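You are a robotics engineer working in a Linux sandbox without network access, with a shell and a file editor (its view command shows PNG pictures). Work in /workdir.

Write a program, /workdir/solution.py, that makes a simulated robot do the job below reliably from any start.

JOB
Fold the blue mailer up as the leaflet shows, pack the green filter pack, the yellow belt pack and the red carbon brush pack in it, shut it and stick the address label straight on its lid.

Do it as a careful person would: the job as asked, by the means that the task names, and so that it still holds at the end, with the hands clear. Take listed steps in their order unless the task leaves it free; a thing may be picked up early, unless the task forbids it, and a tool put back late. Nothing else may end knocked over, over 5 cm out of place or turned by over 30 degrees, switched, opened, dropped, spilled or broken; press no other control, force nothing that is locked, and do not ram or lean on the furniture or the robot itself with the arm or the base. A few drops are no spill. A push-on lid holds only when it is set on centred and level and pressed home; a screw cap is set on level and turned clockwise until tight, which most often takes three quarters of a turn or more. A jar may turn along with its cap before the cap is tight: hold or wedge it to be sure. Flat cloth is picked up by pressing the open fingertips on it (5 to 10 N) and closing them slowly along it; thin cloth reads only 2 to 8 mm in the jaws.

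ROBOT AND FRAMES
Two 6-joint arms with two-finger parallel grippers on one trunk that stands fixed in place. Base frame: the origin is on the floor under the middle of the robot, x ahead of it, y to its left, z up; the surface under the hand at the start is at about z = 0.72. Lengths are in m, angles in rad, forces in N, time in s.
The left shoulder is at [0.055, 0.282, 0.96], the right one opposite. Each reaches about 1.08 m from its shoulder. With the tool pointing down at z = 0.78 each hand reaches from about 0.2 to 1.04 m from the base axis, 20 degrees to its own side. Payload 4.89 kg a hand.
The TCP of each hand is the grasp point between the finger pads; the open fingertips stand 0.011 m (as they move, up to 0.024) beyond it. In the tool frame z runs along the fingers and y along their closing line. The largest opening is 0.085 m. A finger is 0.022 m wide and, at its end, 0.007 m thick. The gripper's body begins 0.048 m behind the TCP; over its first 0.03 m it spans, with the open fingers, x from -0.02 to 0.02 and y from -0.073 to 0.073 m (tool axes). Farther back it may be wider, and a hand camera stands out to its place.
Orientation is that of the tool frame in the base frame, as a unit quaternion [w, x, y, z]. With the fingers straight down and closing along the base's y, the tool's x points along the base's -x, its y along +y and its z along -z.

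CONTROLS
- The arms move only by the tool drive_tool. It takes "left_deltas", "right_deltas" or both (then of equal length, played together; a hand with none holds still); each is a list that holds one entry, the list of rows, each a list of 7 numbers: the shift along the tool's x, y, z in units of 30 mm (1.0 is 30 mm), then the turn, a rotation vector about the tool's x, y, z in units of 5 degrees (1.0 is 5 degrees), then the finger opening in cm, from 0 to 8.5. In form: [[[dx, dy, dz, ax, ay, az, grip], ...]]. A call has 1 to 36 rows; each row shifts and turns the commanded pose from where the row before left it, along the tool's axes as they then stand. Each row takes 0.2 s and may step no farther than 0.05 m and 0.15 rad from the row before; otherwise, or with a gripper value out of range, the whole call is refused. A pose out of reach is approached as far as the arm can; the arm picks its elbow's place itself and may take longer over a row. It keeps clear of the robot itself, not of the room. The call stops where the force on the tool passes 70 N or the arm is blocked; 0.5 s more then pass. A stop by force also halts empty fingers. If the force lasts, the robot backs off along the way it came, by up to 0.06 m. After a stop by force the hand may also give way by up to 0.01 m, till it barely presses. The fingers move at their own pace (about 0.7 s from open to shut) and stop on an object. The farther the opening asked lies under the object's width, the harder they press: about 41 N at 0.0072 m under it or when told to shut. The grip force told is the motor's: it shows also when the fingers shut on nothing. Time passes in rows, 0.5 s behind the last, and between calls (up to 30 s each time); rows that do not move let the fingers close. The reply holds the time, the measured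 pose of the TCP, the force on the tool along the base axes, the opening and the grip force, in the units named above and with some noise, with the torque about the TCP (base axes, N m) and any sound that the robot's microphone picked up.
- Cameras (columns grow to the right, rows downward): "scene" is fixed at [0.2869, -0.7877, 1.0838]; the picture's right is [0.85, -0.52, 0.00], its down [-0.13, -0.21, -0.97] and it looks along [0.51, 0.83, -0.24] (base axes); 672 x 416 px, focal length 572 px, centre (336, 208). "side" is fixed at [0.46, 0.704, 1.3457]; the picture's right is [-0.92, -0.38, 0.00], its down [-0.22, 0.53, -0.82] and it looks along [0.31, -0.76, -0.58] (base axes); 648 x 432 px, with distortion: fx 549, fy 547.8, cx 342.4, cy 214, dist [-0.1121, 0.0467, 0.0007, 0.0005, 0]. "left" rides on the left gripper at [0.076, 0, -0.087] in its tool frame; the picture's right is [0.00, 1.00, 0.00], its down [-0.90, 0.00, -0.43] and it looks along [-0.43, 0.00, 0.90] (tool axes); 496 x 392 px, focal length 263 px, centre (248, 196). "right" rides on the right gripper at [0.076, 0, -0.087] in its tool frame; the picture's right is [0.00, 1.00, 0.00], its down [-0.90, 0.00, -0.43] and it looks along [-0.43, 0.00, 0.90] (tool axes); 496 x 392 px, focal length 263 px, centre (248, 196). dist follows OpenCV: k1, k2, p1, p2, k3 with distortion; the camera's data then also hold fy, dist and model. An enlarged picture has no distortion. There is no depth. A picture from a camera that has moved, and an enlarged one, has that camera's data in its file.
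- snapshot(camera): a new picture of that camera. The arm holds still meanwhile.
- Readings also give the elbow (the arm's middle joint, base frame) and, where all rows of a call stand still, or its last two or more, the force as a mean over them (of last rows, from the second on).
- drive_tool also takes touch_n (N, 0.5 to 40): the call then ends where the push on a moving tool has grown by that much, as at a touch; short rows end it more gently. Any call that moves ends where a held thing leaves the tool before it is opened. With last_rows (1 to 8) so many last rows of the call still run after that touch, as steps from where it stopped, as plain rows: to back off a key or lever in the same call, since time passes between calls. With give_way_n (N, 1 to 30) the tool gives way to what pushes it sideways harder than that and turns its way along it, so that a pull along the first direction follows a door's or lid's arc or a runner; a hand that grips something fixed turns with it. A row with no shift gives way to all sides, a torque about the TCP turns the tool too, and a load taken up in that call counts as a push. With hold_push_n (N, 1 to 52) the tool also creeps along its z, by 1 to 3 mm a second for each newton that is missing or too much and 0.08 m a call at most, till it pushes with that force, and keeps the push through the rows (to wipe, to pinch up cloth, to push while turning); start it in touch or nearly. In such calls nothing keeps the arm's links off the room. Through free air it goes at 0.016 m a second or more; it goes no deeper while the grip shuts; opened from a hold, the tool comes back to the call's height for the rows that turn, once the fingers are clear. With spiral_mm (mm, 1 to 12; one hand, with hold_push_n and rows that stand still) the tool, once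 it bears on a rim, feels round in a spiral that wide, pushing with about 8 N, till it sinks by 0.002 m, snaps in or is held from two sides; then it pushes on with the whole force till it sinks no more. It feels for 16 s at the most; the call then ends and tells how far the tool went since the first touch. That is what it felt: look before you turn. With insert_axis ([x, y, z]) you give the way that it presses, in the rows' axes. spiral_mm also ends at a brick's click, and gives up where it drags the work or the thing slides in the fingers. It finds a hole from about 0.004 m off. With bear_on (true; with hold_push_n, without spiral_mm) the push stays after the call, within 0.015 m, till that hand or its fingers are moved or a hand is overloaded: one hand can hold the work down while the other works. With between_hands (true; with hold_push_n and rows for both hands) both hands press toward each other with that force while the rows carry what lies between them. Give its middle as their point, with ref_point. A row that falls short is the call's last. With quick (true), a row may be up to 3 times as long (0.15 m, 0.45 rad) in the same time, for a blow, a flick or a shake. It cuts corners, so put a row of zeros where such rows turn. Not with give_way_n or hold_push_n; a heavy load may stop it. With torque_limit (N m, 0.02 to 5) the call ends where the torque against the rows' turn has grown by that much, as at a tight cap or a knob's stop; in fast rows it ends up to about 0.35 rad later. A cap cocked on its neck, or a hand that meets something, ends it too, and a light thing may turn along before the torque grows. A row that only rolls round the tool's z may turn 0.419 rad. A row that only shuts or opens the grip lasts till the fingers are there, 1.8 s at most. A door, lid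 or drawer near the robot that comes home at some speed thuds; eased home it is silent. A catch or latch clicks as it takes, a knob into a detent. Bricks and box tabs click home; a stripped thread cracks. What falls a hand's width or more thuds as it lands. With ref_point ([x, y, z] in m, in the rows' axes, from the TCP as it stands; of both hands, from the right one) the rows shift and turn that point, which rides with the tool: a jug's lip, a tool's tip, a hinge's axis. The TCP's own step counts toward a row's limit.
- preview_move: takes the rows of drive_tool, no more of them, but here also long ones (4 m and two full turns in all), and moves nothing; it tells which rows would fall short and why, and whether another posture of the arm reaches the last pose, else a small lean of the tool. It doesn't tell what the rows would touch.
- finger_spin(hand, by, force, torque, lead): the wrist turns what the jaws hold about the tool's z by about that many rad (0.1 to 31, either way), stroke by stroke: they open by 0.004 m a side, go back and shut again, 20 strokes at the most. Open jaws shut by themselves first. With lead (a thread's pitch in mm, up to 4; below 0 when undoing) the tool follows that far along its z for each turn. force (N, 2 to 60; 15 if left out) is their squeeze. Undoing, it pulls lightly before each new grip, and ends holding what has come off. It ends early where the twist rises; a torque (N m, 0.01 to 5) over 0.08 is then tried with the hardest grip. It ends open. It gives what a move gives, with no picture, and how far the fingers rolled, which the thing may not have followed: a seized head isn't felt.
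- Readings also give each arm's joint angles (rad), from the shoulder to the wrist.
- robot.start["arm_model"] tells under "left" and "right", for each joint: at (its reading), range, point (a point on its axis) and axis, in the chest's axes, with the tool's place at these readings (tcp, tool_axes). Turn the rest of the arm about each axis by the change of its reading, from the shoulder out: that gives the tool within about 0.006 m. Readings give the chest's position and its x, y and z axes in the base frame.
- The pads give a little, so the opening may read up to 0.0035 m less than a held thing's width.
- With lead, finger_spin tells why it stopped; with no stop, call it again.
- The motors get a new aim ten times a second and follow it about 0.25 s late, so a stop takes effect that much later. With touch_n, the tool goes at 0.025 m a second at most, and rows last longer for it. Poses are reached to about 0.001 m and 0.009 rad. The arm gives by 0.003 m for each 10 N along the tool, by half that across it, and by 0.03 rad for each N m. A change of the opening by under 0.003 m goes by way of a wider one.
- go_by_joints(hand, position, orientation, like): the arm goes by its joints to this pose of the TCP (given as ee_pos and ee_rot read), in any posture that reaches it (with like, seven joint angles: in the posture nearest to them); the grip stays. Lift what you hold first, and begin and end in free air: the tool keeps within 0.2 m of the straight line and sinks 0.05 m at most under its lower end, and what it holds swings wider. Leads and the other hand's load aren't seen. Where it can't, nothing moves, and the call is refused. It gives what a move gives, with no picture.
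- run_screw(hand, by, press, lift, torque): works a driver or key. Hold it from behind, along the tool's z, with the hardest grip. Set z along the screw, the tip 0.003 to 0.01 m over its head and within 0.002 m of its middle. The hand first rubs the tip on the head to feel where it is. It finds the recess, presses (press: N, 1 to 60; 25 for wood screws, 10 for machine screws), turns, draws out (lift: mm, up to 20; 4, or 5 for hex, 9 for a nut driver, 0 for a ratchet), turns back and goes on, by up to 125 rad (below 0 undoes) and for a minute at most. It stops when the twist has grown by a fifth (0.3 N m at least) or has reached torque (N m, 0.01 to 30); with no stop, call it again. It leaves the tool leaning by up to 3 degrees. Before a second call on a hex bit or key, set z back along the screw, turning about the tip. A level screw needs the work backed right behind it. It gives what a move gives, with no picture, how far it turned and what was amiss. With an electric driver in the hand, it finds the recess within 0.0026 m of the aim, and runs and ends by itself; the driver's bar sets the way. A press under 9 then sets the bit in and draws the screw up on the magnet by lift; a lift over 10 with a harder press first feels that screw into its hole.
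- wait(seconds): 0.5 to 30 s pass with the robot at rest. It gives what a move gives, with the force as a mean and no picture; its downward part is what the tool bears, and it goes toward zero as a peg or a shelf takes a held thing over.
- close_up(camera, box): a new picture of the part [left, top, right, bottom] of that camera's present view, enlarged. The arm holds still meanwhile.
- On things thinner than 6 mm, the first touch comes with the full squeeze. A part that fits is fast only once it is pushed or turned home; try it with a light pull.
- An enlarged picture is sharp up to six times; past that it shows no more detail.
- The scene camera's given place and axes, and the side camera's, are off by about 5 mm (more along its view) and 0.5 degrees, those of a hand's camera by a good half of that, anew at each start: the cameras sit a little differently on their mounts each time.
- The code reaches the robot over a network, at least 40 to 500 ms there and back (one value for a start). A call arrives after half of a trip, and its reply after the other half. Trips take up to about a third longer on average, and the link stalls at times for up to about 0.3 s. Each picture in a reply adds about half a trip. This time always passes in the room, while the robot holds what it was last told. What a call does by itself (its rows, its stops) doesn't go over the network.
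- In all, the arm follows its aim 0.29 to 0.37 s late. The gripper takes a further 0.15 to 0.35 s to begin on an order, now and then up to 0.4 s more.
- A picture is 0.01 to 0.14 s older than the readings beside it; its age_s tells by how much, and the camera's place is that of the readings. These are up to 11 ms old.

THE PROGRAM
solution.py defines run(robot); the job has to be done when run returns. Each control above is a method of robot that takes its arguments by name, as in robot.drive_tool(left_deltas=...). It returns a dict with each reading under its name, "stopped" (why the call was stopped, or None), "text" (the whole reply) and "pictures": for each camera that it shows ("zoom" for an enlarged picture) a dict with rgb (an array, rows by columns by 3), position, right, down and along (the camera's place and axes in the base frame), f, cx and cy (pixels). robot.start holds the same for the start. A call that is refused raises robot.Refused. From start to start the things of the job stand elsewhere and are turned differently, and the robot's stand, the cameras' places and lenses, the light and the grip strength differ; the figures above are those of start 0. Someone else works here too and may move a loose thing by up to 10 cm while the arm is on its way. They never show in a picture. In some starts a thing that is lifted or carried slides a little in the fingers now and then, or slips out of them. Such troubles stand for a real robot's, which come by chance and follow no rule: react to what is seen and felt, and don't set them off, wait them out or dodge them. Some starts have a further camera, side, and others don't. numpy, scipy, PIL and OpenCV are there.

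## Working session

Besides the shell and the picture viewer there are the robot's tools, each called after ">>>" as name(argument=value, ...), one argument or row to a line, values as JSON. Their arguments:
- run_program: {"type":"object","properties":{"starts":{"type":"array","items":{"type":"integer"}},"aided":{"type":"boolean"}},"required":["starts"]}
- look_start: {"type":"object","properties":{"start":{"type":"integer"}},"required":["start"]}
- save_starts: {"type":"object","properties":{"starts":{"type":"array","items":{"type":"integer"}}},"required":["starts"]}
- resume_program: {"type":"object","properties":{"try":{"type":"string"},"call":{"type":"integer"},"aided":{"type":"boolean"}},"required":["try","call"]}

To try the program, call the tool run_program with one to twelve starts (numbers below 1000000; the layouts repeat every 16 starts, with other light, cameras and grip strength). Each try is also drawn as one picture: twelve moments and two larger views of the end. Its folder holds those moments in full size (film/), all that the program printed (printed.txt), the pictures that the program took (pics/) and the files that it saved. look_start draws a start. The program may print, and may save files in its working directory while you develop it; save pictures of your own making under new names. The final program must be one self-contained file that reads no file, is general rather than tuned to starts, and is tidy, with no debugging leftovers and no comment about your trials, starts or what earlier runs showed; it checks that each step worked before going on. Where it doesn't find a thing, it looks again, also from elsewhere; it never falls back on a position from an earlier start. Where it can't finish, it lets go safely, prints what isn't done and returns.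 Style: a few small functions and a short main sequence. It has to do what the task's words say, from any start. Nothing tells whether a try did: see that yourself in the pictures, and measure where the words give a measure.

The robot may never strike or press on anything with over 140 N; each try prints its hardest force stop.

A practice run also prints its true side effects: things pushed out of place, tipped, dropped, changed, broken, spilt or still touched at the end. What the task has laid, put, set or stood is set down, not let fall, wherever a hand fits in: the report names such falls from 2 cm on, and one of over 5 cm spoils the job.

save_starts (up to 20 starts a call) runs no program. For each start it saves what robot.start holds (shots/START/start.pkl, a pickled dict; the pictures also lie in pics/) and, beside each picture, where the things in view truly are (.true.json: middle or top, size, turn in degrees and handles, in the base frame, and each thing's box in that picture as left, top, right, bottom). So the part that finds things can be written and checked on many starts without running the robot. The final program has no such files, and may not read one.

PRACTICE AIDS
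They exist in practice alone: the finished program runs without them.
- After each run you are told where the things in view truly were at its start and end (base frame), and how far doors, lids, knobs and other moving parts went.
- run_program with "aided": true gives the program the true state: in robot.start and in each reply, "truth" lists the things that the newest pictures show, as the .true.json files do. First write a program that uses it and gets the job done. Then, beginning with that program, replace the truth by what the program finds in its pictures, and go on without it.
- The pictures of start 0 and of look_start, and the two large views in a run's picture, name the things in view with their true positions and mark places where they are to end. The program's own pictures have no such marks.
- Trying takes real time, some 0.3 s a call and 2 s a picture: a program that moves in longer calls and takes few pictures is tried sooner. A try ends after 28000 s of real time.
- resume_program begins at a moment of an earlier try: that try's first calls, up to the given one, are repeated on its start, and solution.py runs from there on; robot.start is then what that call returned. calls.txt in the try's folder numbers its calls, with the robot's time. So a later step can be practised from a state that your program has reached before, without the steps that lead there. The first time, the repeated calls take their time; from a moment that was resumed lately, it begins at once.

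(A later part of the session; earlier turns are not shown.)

View /tmp/m.png

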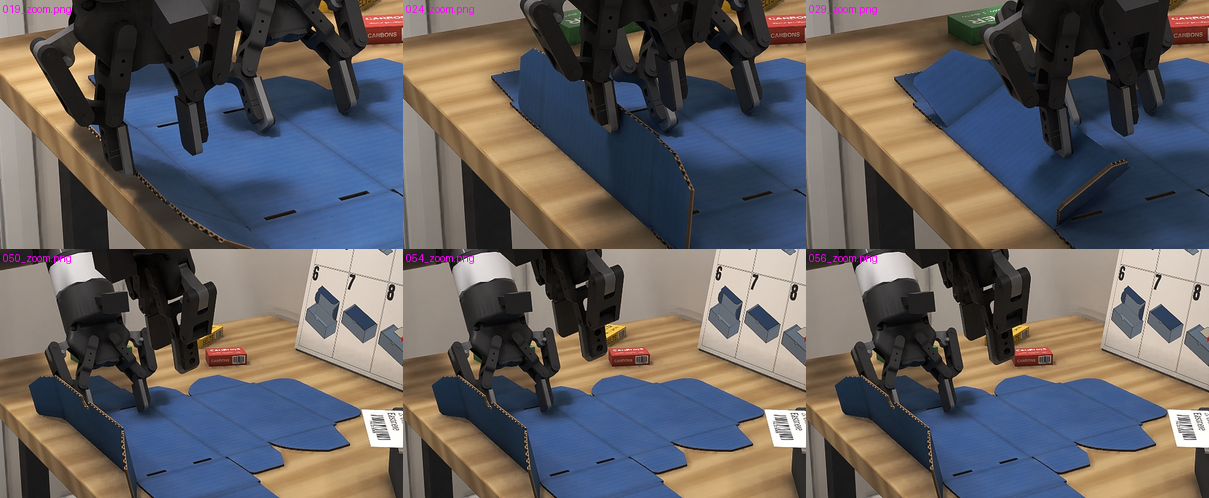

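```bash
cd /workdir && ls && cat base.py && cat dev.py && cat proto.py && cat solution.py
```

```text
base.py
dev.py
kin.py
last.sh
lay.py
mont.py
ortho0.png
pics
proto.py
runs
sheet.sh
shots
solution.py
start0
summ.py
import numpy as np, cv2, json, pickle, os, sys
from scipy.spatial.transform import Rotation as Rot, Slerp
np.set_printoptions(precision=4, suppress=True, linewidth=160)
def qmat(q): return Rot.from_quat([q[1],q[2],q[3],q[0]]).as_matrix()
def matq(R):
    x,y,z,w=Rot.from_matrix(R).as_quat(); return [w,x,y,z]
def rz(d): return Rot.from_euler('z',d,degrees=True).as_matrix()
def ry(d): return Rot.from_euler('y',d,degrees=True).as_matrix()
def rx(d): return Rot.from_euler('x',d,degrees=True).as_matrix()
DOWN=np.diag([-1.,1.,-1.])
def rows_to(p,R,p2,R2,g,step=0.04,turn=0.13):
    rv=Rot.from_matrix(R.T@R2).as_rotvec()
    n=int(max(1,np.ceil(np.linalg.norm(p2-p)/step),np.ceil(np.linalg.norm(rv)/turn)))
    rows=[];Rc=R
    for i in range(n):
        d=Rc.T@(p2-p)/n
        rows.append([*(d/0.03),*(np.degrees(rv/n)/5),g])
        Rc=Rc@Rot.from_rotvec(rv/n).as_matrix()
    return [[float(x) for x in r] for r in rows]
LOG=open('log.txt','w')
def log(*a):
    print(*a,file=LOG); LOG.flush()
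def project(cam,P):
    d=np.asarray(P,float)-np.asarray(cam['position'])
    z=d@np.asarray(cam['along'])
    return np.stack([cam['cx']+cam['f']*(d@np.asarray(cam['right']))/z, cam['cy']+cam['f']*(d@np.asarray(cam['down']))/z],-1)
exec(open('/workdir/base.py').read())
HANDS=('left','right')
def tipl(g):  # fingertip beyond TCP at opening g (cm)
    return np.interp(g,[0,2,4,6,8.5],[0.0238,0.0238,0.0224,0.019,0.0107])
class Dev:
    def __init__(s,robot):
        s.r=robot; s.st=robot.start; s.T={}; s.n=0
        s.g={h:(8.5 if s.st[h+'_finger_gap']>0.08 else 0 if s.st[h+'_gripper_force']>5 or s.st[h+'_finger_gap']<0.002 else s.st[h+'_finger_gap']*100) for h in HANDS}
        s.cmd={h:s.meas(h) for h in HANDS}
        s.upd(s.st)
        s.cam0={}
    def upd(s,st):
        if 't' in st: s.st=st
        s.pics=st['pictures']
        for t in st.get('truth') or []: s.T[t['name']]=t; t['t']=s.st['t']
    def meas(s,h): return np.array(s.st[h+'_ee_pos']),qmat(s.st[h+'_ee_rot'])
    def frame(s,yaw=None):
        m=s.T['blue mailer']; s.O=np.array([m['centre'][0],m['centre'][1],0.72]); s.R=rz((m['yaw'] if yaw is None else yaw)+90)
    def W(s,p): return s.O+s.R@(np.array(p,float)/1000)
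    def M(s,p): return s.R.T@(np.array(p)-s.O)*1000
    def tip(s,h):
        p,R=s.meas(h); return s.M(p+R[:,2]*tipl(s.st[h+'_finger_gap']*100))
    def F(s,h): return s.R.T@np.array(s.st[h+'_ft_force'])
    def rows(s,h,wps,step,turn):
        p,R=s.cmd[h]; g=s.g[h]; out=[]
        for w in wps:
            tip,Rm=w[0],w[1]; g=w[2] if len(w)>2 and w[2] is not None else g
            R2=s.R@Rm; p2=s.W(tip)-R2[:,2]*tipl(g)
            out+=rows_to(p,R,p2,R2,g,step,turn); p,R=p2,R2
        return out,(p,R),g
    def move(s,step=0.04,turn=0.13,pad=0,tag='',kw={},again=True,**hands):
        rows={};end={}
        for h,w in hands.items():
            if isinstance(w,tuple): w=[w]
            rows[h],end[h],s.g[h]=s.rows(h,w,step,turn)
        n=max(len(r) for r in rows.values())+pad
        for h in rows: rows[h]+=[[0,0,0,0,0,0,s.g[h]]]*(n-len(rows[h]))
        for i in range(0,n,36):
            s.upd(s.r.drive_tool(**{h+'_deltas':[r[i:i+36]] for h,r in rows.items()},**kw)); s.n+=1
            if s.st['stopped']: break
        if s.st['stopped'] and 'left the tool' in s.st['text'] and again:
            log('   (held thing left)',s.st['stopped'])
            for h in rows: s.cmd[h]=s.meas(h)
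            return s.move(step,turn,pad,tag,kw,False,**{h:(w if isinstance(w,tuple) else w[-1]) for h,w in hands.items()})
        for h in rows: s.cmd[h]=s.meas(h) if s.st['stopped'] else end[h]
        s.show(tag,list(rows))
    def show(s,tag,hs=HANDS):
        if tag=='skip' and not (s.st['stopped'] and 'as was asked' not in s.st['text']): return
        extra=[l for l in s.st['text'].split('\n') if not l.startswith(('t:','left_','right_','chest','left joints','right joints'))]
        log(f"#{s.n} t={s.st['t']} {tag}",*[f"{h[0].upper()} tip{np.round(s.tip(h),1)} F{np.round(s.F(h),1)} g{s.st[h+'_finger_gap']*1000:.1f}" for h in hs],*[e[:70] for e in extra])
    def wait(s,t):
        s.upd(s.r.wait(seconds=t)); s.n+=1
    def zoom(s,p=(40,0,30),half=0.13,cam='scene'):
        c=s.cam0.get(cam) or s.r.start['pictures'].get(cam)
        if c is None:
            s.upd(s.r.snapshot(camera=cam)); s.n+=1; c=s.pics[cam]
        s.cam0[cam]=c
        P=s.W(p); u,v=project(c,P); k=half*c['f']/np.linalg.norm(P-c['position']); H,Wd=c['rgb'].shape[:2]
        b=[max(0,int(u-k*1.5)),max(0,int(v-k)),min(Wd,int(u+k*1.5)),min(H,int(v+k))]
        s.upd(s.r.close_up(camera=cam,box=b)); s.n+=1
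    def snap(s,cam):
        s.upd(s.r.snapshot(camera=cam)); s.n+=1
    def angles(s,tag=''):
        o=[]
        for n,t in s.T.items():
            if 'now' in t and s.st['t']-t['t']<0.9 and (abs(t['now'])>1.5): o.append(''.join(w[0] for w in n.split()[2:]).upper().replace('LW','LW')+f"={t['now']:.0f}")
        m=s.T['blue mailer']
        log('   ANG',tag,' '.join(sorted(o)),'| base',np.round(s.M(m['centre'])),m['yaw'],m['tilt'])
def tool(az,tilt,roll=0):
    """fingers down, wrist leaning `tilt` deg toward azimuth az; roll = turn of the tool about vertical before leaning (0: closes along v)"""
    ax=rz(az)@np.array([0,1.,0])
    return Rot.from_rotvec(ax*np.radians(tilt)).as_matrix()@rz(roll)@DOWN
def pad(Rm,g,edge,side):
    """tip-middle that puts the inner lower edge of the pad on side (+1/-1 along tool y) at point edge (mm)"""
    return np.array(edge,float)-Rm[:,1]*side*g*5
import time
def S(a): return np.sin(np.radians(a))
def C(a): return np.cos(np.radians(a))
class Dev2(Dev):
    def look(s,tag='',p=(20,0,50),half=0.16,refit=True,cams=('scene','side')):
        for c in cams: s.zoom(p,half,c)
        m=s.T['blue mailer']; o=[]
        for n,t in s.T.items():
            if 'now' in t and s.st['t']-t['t']<0.01 and abs(t['now'])>2.5: o.append(''.join(w[0] for w in n.split()[2:]).upper()+f"={t['now']:.0f}")
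        log('   ANG',tag,' '.join(sorted(o)),'| base',np.round(s.M(m['centre'])),m['yaw'],m['tilt'],f'real {time.time()-T0:.0f}')
        if refit: s.fit()
    def fit(s):
        m=s.T['blue mailer']; A=[(0,0)];B=[m['centre'][:2]]; ys=[m['yaw']+90]
        for n,t in s.T.items():
            if s.st['t']-t['t']>0.01: continue
            k=n[12:]; sg=1 if 'left' in k else -1
            if 'outer wall' in k:
                A.append((0,sg*.0985));B.append(t['pivot'][:2]); ys.append(np.degrees(np.arctan2(sg*t['axis'][1],sg*t['axis'][0])))
        s.R=rz(np.mean(ys)); s.O=np.r_[np.mean(np.array(B)-np.array(A)@s.R[:2,:2].T,0),0.72]
    def now(s,n): return s.T['blue mailer '+n]['now']
    def hold(s,h,uv,R,g,F=30,z=60):
        z0=3+11*abs(R[2,0])+(g*5+6)*abs(R[2,1])
        s.move(**{h:[((*uv,z0+z),R,g),((*uv,z0+6),R,g)]},tag='skip')
        s.move(**{h:((*uv,z0-F/2.1),R,g)},step=0.003,pad=1,tag='hold')
    def rise(s,h,dz,**k):
        p,R=s.cmd[h]; t=s.M(p+R[:,2]*tipl(s.g[h])); s.move(**{h:(t+[0,0,dz],s.R.T@R)},tag='skip',**k)
T0=time.time()
def away(sg): return (np.array([-40,sg*260,200]),tool(90*sg,20,90*sg),6)
def drag(d,du):
    R=tool(90,20,90); d.hold('left',(20,0),R,8,F=9)
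    d.move(left=((20+du,0,3+11*S(20)-4.3),R),step=0.008,pad=1,tag='skip'); d.rise('left',30)
def front(d,top=165):
    RL=tool(90,35,90); RR=tool(180,7,90); g=4
    d.hold('left',(62,35),RL,6.5,F=35,z=20)
    P=lambda u,z: (pad(RR,g,(u,-35,z),1),RR,g)
    d.move(right=[P(-124,60),P(-124,8)],tag='skip')
    d.move(right=[P(-124,-1),P(-108,-1)],step=0.004,pad=1,tag='push')
    def at(a):
        pre=np.interp(a,[0,30,60,90,120],[9,10,6,3,1]); r=np.interp(a,[0,45,90],[63,63,48]); 
        return P(-53.7-r*C(a)-1.5*S(a)+pre,r*S(a)+np.interp(a,[0,90,180],[-1,1.5,3]))
    for a,b in ((0,15),(15,30),(30,60),(60,100),(100,140),(140,top)):
        d.move(right=[at(x) for x in np.linspace(a,b,int((b-a)/5)+1)[1:]],step=0.006,pad=2,tag=f'front {b}')
        d.look(p=(-40,0,30),half=0.09,refit=False,cams=('scene',))
    d.move(right=[at(x) for x in np.linspace(top,70,10)],tag='skip'); d.rise('right',50)
    d.look(refit=False)
def back(d,top=148,dwell=20):
    RL=tool(90,35,90); RR=tool(0,7,90); g=4
    d.move(right=away(-1),tag='skip')
    d.rise('left',30)
    d.look()
    d.hold('left',(0,60),RL,6,F=35,z=20)
    RR=rz(0)@tool(0,7,90); v=-108
    P=lambda u,z: (pad(RR,g,(u,v,z),-1),RR,g)
    d.move(right=[P(219,100),P(219,8)],tag='skip')
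    d.move(right=[P(219,-1),P(203,-1)],step=0.004,pad=1,tag='push')
    def at(a):
        pre=np.interp(a,[0,20,50,90],[7,8,5,0]); r=np.interp(a,[0,40,80],[156.5,155,138]); 
        return P(53.7+r*C(a)+1.5*S(a)-pre,r*S(a)+np.interp(a,[0,90,180],[-1,1.5,3]))
    for a,b in ((0,10),(10,20),(20,40),(40,70),(70,95)):
        d.move(right=[at(x) for x in np.linspace(a,b,int((b-a)/2)+1)[1:]],step=0.01,pad=2,tag=f'back {b}')
        d.look(p=(80,0,60),half=0.15,refit=False,cams=('scene',))
exec(open('/workdir/dev.py').read()); exec(open('/workdir/proto.py').read())
def run(robot):
    d=Dev2(robot); d.fit()
    drag(d,-30); d.look()
    front(d); back(d)
```

```bash
cd /workdir && cat kin.py lay.py last.sh sheet.sh mont.py; ls runs; ls runs/013* | head -30; nproc; free -g
```

```text
import numpy as np, pickle
from scipy.spatial.transform import Rotation as Rot
from scipy.optimize import least_squares
AM=pickle.load(open('/workdir/shots/0/start.pkl','rb'))['arm_model']
J=[0,1,3,4,5,6]
def fk(h,q,full=False):
    m=AM[h]; R=np.eye(3); t=np.zeros(3); pts=[]
    for k,j in enumerate(J):
        a=np.array(m['axis'][j]); a/=np.linalg.norm(a); p=np.array(m['point'][j])
        pts.append(R@p+t+[0,0,.96])
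        Rj=Rot.from_rotvec(a*(q[k]-m['at'][j])).as_matrix()
        t=R@(p-Rj@p)+t; R=R@Rj
    P=R@np.array(m['tcp'])+t+[0,0,.96]; Rt=R@np.array(m['tool_axes']).T
    return (P,Rt,pts) if full else (P,Rt)
def ik(h,P,R,q0=None):
    m=AM[h]; q0=np.array([m['at'][j] for j in J]) if q0 is None else q0
    lo=[m['range'][j][0] for j in J]; hi=[m['range'][j][1] for j in J]
    def f(q):
        p,r=fk(h,q); return np.r_[p-P,0.3*Rot.from_matrix(r@R.T).as_rotvec()]
    s=least_squares(f,np.clip(q0,np.array(lo)+1e-4,np.array(hi)-1e-4),bounds=(lo,hi)); return s.x,np.linalg.norm(s.fun)
import json,glob,numpy as np
def layout(s):
    th={}
    for f in glob.glob(f'/workdir/shots/{s}/pics/*.true.json'):
        for t in json.load(open(f))['things']: th[t['name']]=t
    m=th['blue mailer']; a=np.radians(m['yaw']+90); R=np.array([[np.cos(a),-np.sin(a)],[np.sin(a),np.cos(a)]])
    l=th['address label']; b=np.radians(l['yaw']+90)
    th['fc']=np.array(l['centre'][:2])+0.048*np.array([np.cos(b),np.sin(b)])
    return th,np.array(m['centre'][:2]),R
if __name__=='__main__':
  for s in range(16):
    th,O,R=layout(s); y=th['blue mailer']['yaw']
    f=lambda c:(R.T@(np.array(c[:2])-O)*1000).round().astype(int)
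    print(s,O,int(y+90),'feeder',f(th['fc']),int(th['address label']['yaw']-y),*[f(th[n]['centre']) for n in ('green filter pack','yellow belt pack','red carbon brush pack')])
R=$(ls -d /workdir/runs/* | tail -1); echo $R; cut -c1-${1:-230} $R/log.txt
# sheet.sh cols scale sed-selection
R=$(ls -d /workdir/runs/* | tail -1); python3 /workdir/mont.py /tmp/m.png $1 $2 $(ls $R/pics/*.png | grep -v /000_ | sed -n "$3")
import sys
from PIL import Image, ImageDraw
import os
def mont(fs,cols,out='/tmp/m.png',scale=1.0):
    ims=[Image.open(f).convert('RGB') for f in fs]
    W=int(max(i.size[0] for i in ims)*scale);H=int(max(i.size[1] for i in ims)*scale)
    m=Image.new('RGB',(W*cols,H*((len(ims)+cols-1)//cols)))
    for k,(i,f) in enumerate(zip(ims,fs)):
        i=i.resize((int(i.size[0]*scale),int(i.size[1]*scale)),Image.LANCZOS)
        ImageDraw.Draw(i).text((3,3),os.path.basename(f),fill=(255,0,255))
        m.paste(i,((k%cols)*W,(k//cols)*H))
    m.save(out)
if __name__=='__main__':
    mont(sys.argv[4:],int(sys.argv[2]),sys.argv[1],float(sys.argv[3]))
002_start0
003_start0
004_start0
005_start0
006_start0
007_start0
008_start0
009_start0
010_start0
011_start0
012_start0
013_start0
calls.txt
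film
film.png
log.txt
pics
printed.txt
solution.py
2
               total        used        free      shared  buff/cache   available
Mem:               3           0           3           0           0           3
Swap:              0           0           0
```

View /workdir/start0/pics/000_scene.png

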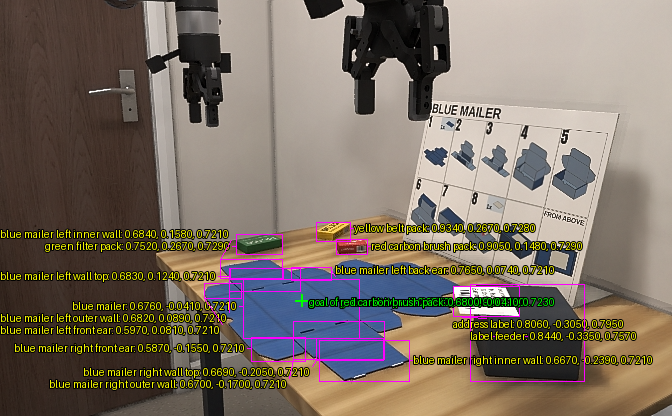

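View /workdir/start0/pics/000_side.png

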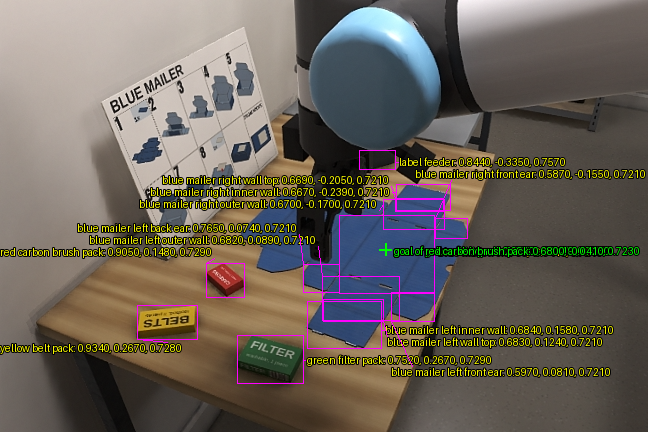

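View /workdir/ortho0.png

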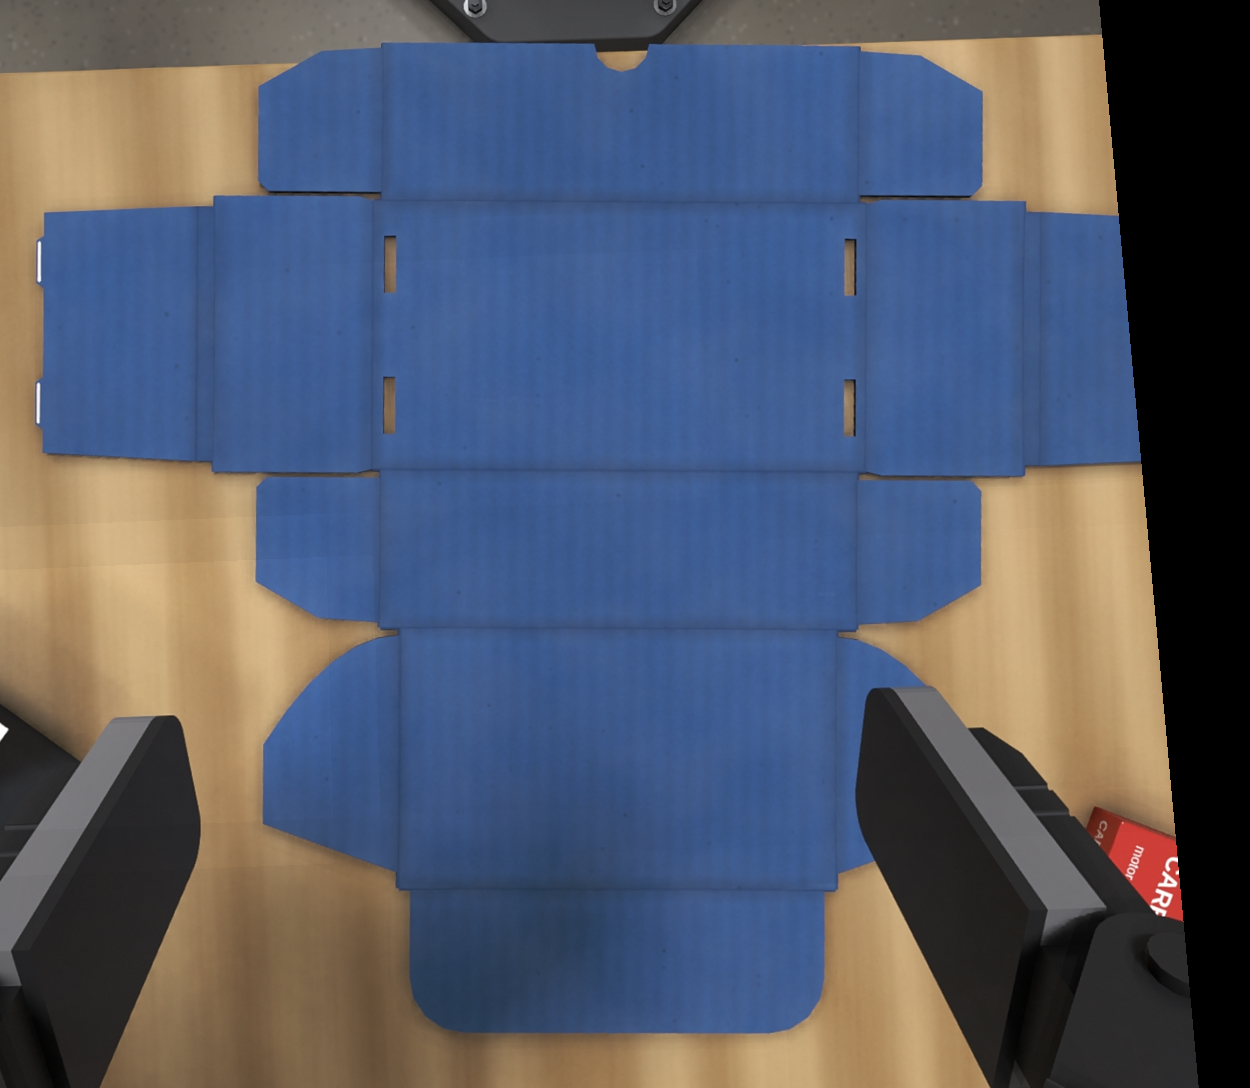

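```bash
cd /workdir && ./last.sh 260; cat runs/013_start0/calls.txt | head -80; python3 lay.py; ls pics runs/*/pics | head -100
```

```text
/workdir/runs/013_start0
#2 t=5.4 hold L tip[19.8  0.2  6.6] F[-3.4  1.   7.9] g81.1
   (held thing left) stopped in row 1 (left hand): the held thing left the tool; the commanded pose is now the measured one
   ANG   | base [-17.   0.   2.] -92.0 0 real 16
#9 t=14.0 hold L tip[63.5 35.   8.7] F[-4.7 -0.7 31.4] g67.1
#11 t=19.8 push R tip[-92.7 -34.9   1.1] F[-10.1  -1.5   1. ] g41.5
#12 t=21.5 front 15 R tip[-90.4 -35.6  15.1] F[-9.7 -1.6 -1.6] g41.0
   ANG  FW=13 | base [3. 0. 1.] -91.0 0 real 37
#14 t=23.4 front 30 R tip[-83.2 -35.3  32.5] F[-8.8 -0.3  1.2] g41.0
   ANG  FW=30 | base [3. 0. 1.] -91.0 0 real 42
#16 t=25.9 front 60 R tip[-60.7 -35.1  55.8] F[-8.  -3.   4.9] g41.0
   ANG  FW=61 | base [3. 0. 1.] -91.0 0 real 47
#18 t=28.8 front 100 R tip[-25.3 -34.8  52. ] F[-3.4  0.6  2.1] g40.6
   ANG  FW=96 | base [3. 0. 1.] -91.0 0 real 54
#20 t=31.7 front 140 R tip[  2.1 -34.5  37.3] F[-2.   1.5  3.4] g40.3
   ANG  FW=134 | base [3. 0. 1.] -91.0 0 real 59
#22 t=34.0 front 165 R tip[ 11.5 -34.6  26.2] F[-7.4  0.3 17.6] g41.1
   ANG  FW=152 LFE=-45 RFE=-45 | base [3. 0. 1.] -91.0 0 real 64
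   ANG  FW=82 LFE=-27 RFE=-27 | base [3. 0. 1.] -91.0 0 real 75
   (held thing left) stopped in row 1 (left hand): the held thing left the tool; the commanded pose is now the measured one
   ANG  FW=82 LFE=-27 RFE=-27 | base [2. 0. 2.] -91.0 0 real 87
#34 t=49.0 hold L tip[ 0.4 60.9  8.7] F[-6.6  2.1 36. ] g62.8
#36 t=53.1 push R tip[ -41.  -157.6  139.5] F[ 0.7 -0.5 -0.1] g40.0
#37 t=54.0 back 10 R tip[ -41.  -157.6  139.6] F[-0.3 -0.4 -0.3] g40.0 right hand out of reach, approached as far as the arm can: row 1 (row 
   ANG  FW=78 LFE=-27 RFE=-27 | base [-0.  0.  1.] -91.0 0 real 101
#39 t=55.7 back 20 R tip[ -45.  -165.2  153.5] F[-0.1 -0.1 -0.2] g40.0 right hand out of reach, approached as far as the arm can: row 4 (row 
   ANG  FW=78 LFE=-27 RFE=-27 | base [-0.  0.  1.] -91.0 0 real 104
#41 t=57.4 back 40 R tip[ -48.3 -173.1  165.8] F[ 0.2 -0.4 -0.3] g40.0 right hand out of reach, approached as far as the arm can: row 4 (row 
   ANG  FW=78 LFE=-27 RFE=-27 | base [-0.  0.  1.] -91.0 0 real 108
#43 t=58.9 back 70 R tip[ -49.1 -182.   170.2] F[ 0.  -0.3 -0.4] g40.0 right hand out of reach, approached as far as the arm can: row 3 (row 
   ANG  FW=78 LFE=-27 RFE=-27 | base [-0.  0.  1.] -91.0 0 real 112
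#45 t=60.4 back 95 R tip[ -48.6 -189.1  168.7] F[ 0.4 -0.1  0.4] g40.0 right hand out of reach, approached as far as the arm can: row 3 (row 
   ANG  FW=78 LFE=-27 RFE=-27 | base [-0.  0.  1.] -91.0 0 real 115
1 3.7 s drive_tool
2 5.4 s drive_tool
3 7.1 s drive_tool
4 8.2 s drive_tool
5 9.1 s drive_tool
6 9.2 s close_up
7 9.4 s close_up
8 10.9 s drive_tool
9 14.0 s drive_tool
10 17.5 s drive_tool
11 19.8 s drive_tool
12 21.5 s drive_tool
13 21.6 s close_up
14 23.4 s drive_tool
15 23.5 s close_up
16 25.9 s drive_tool
17 26.0 s close_up
18 28.8 s drive_tool
19 28.9 s close_up
20 31.7 s drive_tool
21 31.8 s close_up
22 34.0 s drive_tool
23 34.1 s close_up
24 37.7 s drive_tool
25 38.8 s drive_tool
26 38.9 s close_up
27 39.1 s close_up
28 42.7 s drive_tool
29 43.9 s drive_tool
30 44.8 s drive_tool
31 44.9 s close_up
32 45.1 s close_up
33 46.5 s drive_tool
34 49.0 s drive_tool
35 50.5 s drive_tool
36 53.1 s drive_tool
37 54.0 s drive_tool
38 54.1 s close_up
39 55.7 s drive_tool
40 55.8 s close_up
41 57.4 s drive_tool
42 57.5 s close_up
43 58.9 s drive_tool
44 59.0 s close_up
45 60.4 s drive_tool
46 60.5 s close_up
0 [ 0.676 -0.041] -2 feeder [ 178 -288] -36 [ 65 310] [247 317] [222 197]
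1 [ 0.741 -0.013] 21 feeder [ 125 -305] -31 [ 85 282] [210 169] [242 245]
2 [0.745 0.058] -37 feeder [ 323 -209] 32 [-152  276] [ 21 263] [171 212]
3 [0.711 0.025] -24 feeder [ 350 -183] 20 [-93 274] [154 426] [154 260]
4 [ 0.684 -0.075] 6 feeder [ 251 -333] -10 [ 39 327] [189 319] [257 186]
5 [ 0.717 -0.102] 0 feeder [ 173 -225] 37 [192 266] [-55 355] [251 163]
6 [0.751 0.047] -38 feeder [ 311 -158] 59 [-244  128] [-105  318] [  0 298]
7 [0.695 0.059] 10 feeder [ -10 -297] 3 [ 85 334] [211 321] [129 229]
8 [0.763 0.055] -6 feeder [ 322 -261] 17 [-42 368] [250 351] [176 248]
9 [ 0.727 -0.053] -9 feeder [ 278 -290] 22 [-30 302] [116 321] [252 186]
10 [0.719 0.02 ] -19 feeder [ 424 -219] 5 [ 31 328] [162 330] [126 225]
11 [ 0.648 -0.106] 13 feeder [ 280 -246] 28 [-124  291] [ 97 437] [113 319]
12 [ 0.576 -0.161] 33 feeder [ 253 -233] -5 [236 313] [138 214] [-86 290]
13 [ 0.757 -0.003] -11 feeder [ 240 -251] 3 [-98 262] [113 340] [-78 361]
14 [0.732 0.098] 16 feeder [  -9 -333] -39 [224 277] [ 33 345] [145 191]
15 [ 0.713 -0.056] 11 feeder [ 126 -368] -11 [111 256] [326 262] [323 137]
pics:

runs/002_start0/pics:
000_left.json
000_left.png
000_right.json
000_right.png
000_scene.json
000_scene.png
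000_side.json
000_side.png
001_zoom.json
001_zoom.png
002_zoom.json
002_zoom.png
003_zoom.json
003_zoom.png
004_zoom.json
004_zoom.png
005_zoom.json
005_zoom.png
006_zoom.json
006_zoom.png
007_zoom.json
007_zoom.png
011_right.json
011_right.png
013_right.json
013_right.png
014_zoom.json
014_zoom.png
015_zoom.json
015_zoom.png
016_zoom.json
016_zoom.png
017_zoom.json
017_zoom.png
018_zoom.json
018_zoom.png
021_right.json
021_right.png
022_zoom.json
022_zoom.png

runs/003_start0/pics:
000_left.json
000_left.png
000_right.json
000_right.png
000_scene.json
000_scene.png
000_side.json
000_side.png
003_right.json
003_right.png
004_zoom.json
004_zoom.png
005_zoom.json
005_zoom.png
006_zoom.json
006_zoom.png
007_zoom.json
007_zoom.png
009_zoom.json
009_zoom.png
010_zoom.json
010_zoom.png
011_zoom.json
011_zoom.png
012_zoom.json
012_zoom.png
013_zoom.json
013_zoom.png
014_zoom.json
014_zoom.png
015_zoom.json
015_zoom.png
016_zoom.json
016_zoom.png
020_zoom.json
020_zoom.png
021_zoom.json
021_zoom.png
024_zoom.json
024_zoom.png
025_zoom.json
025_zoom.png
029_zoom.json
029_zoom.png
030_zoom.json
030_zoom.png
034_zoom.json
034_zoom.png
035_zoom.json
035_zoom.png

runs/004_start0/pics:
000_left.json
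000_left.png
000_right.json
```

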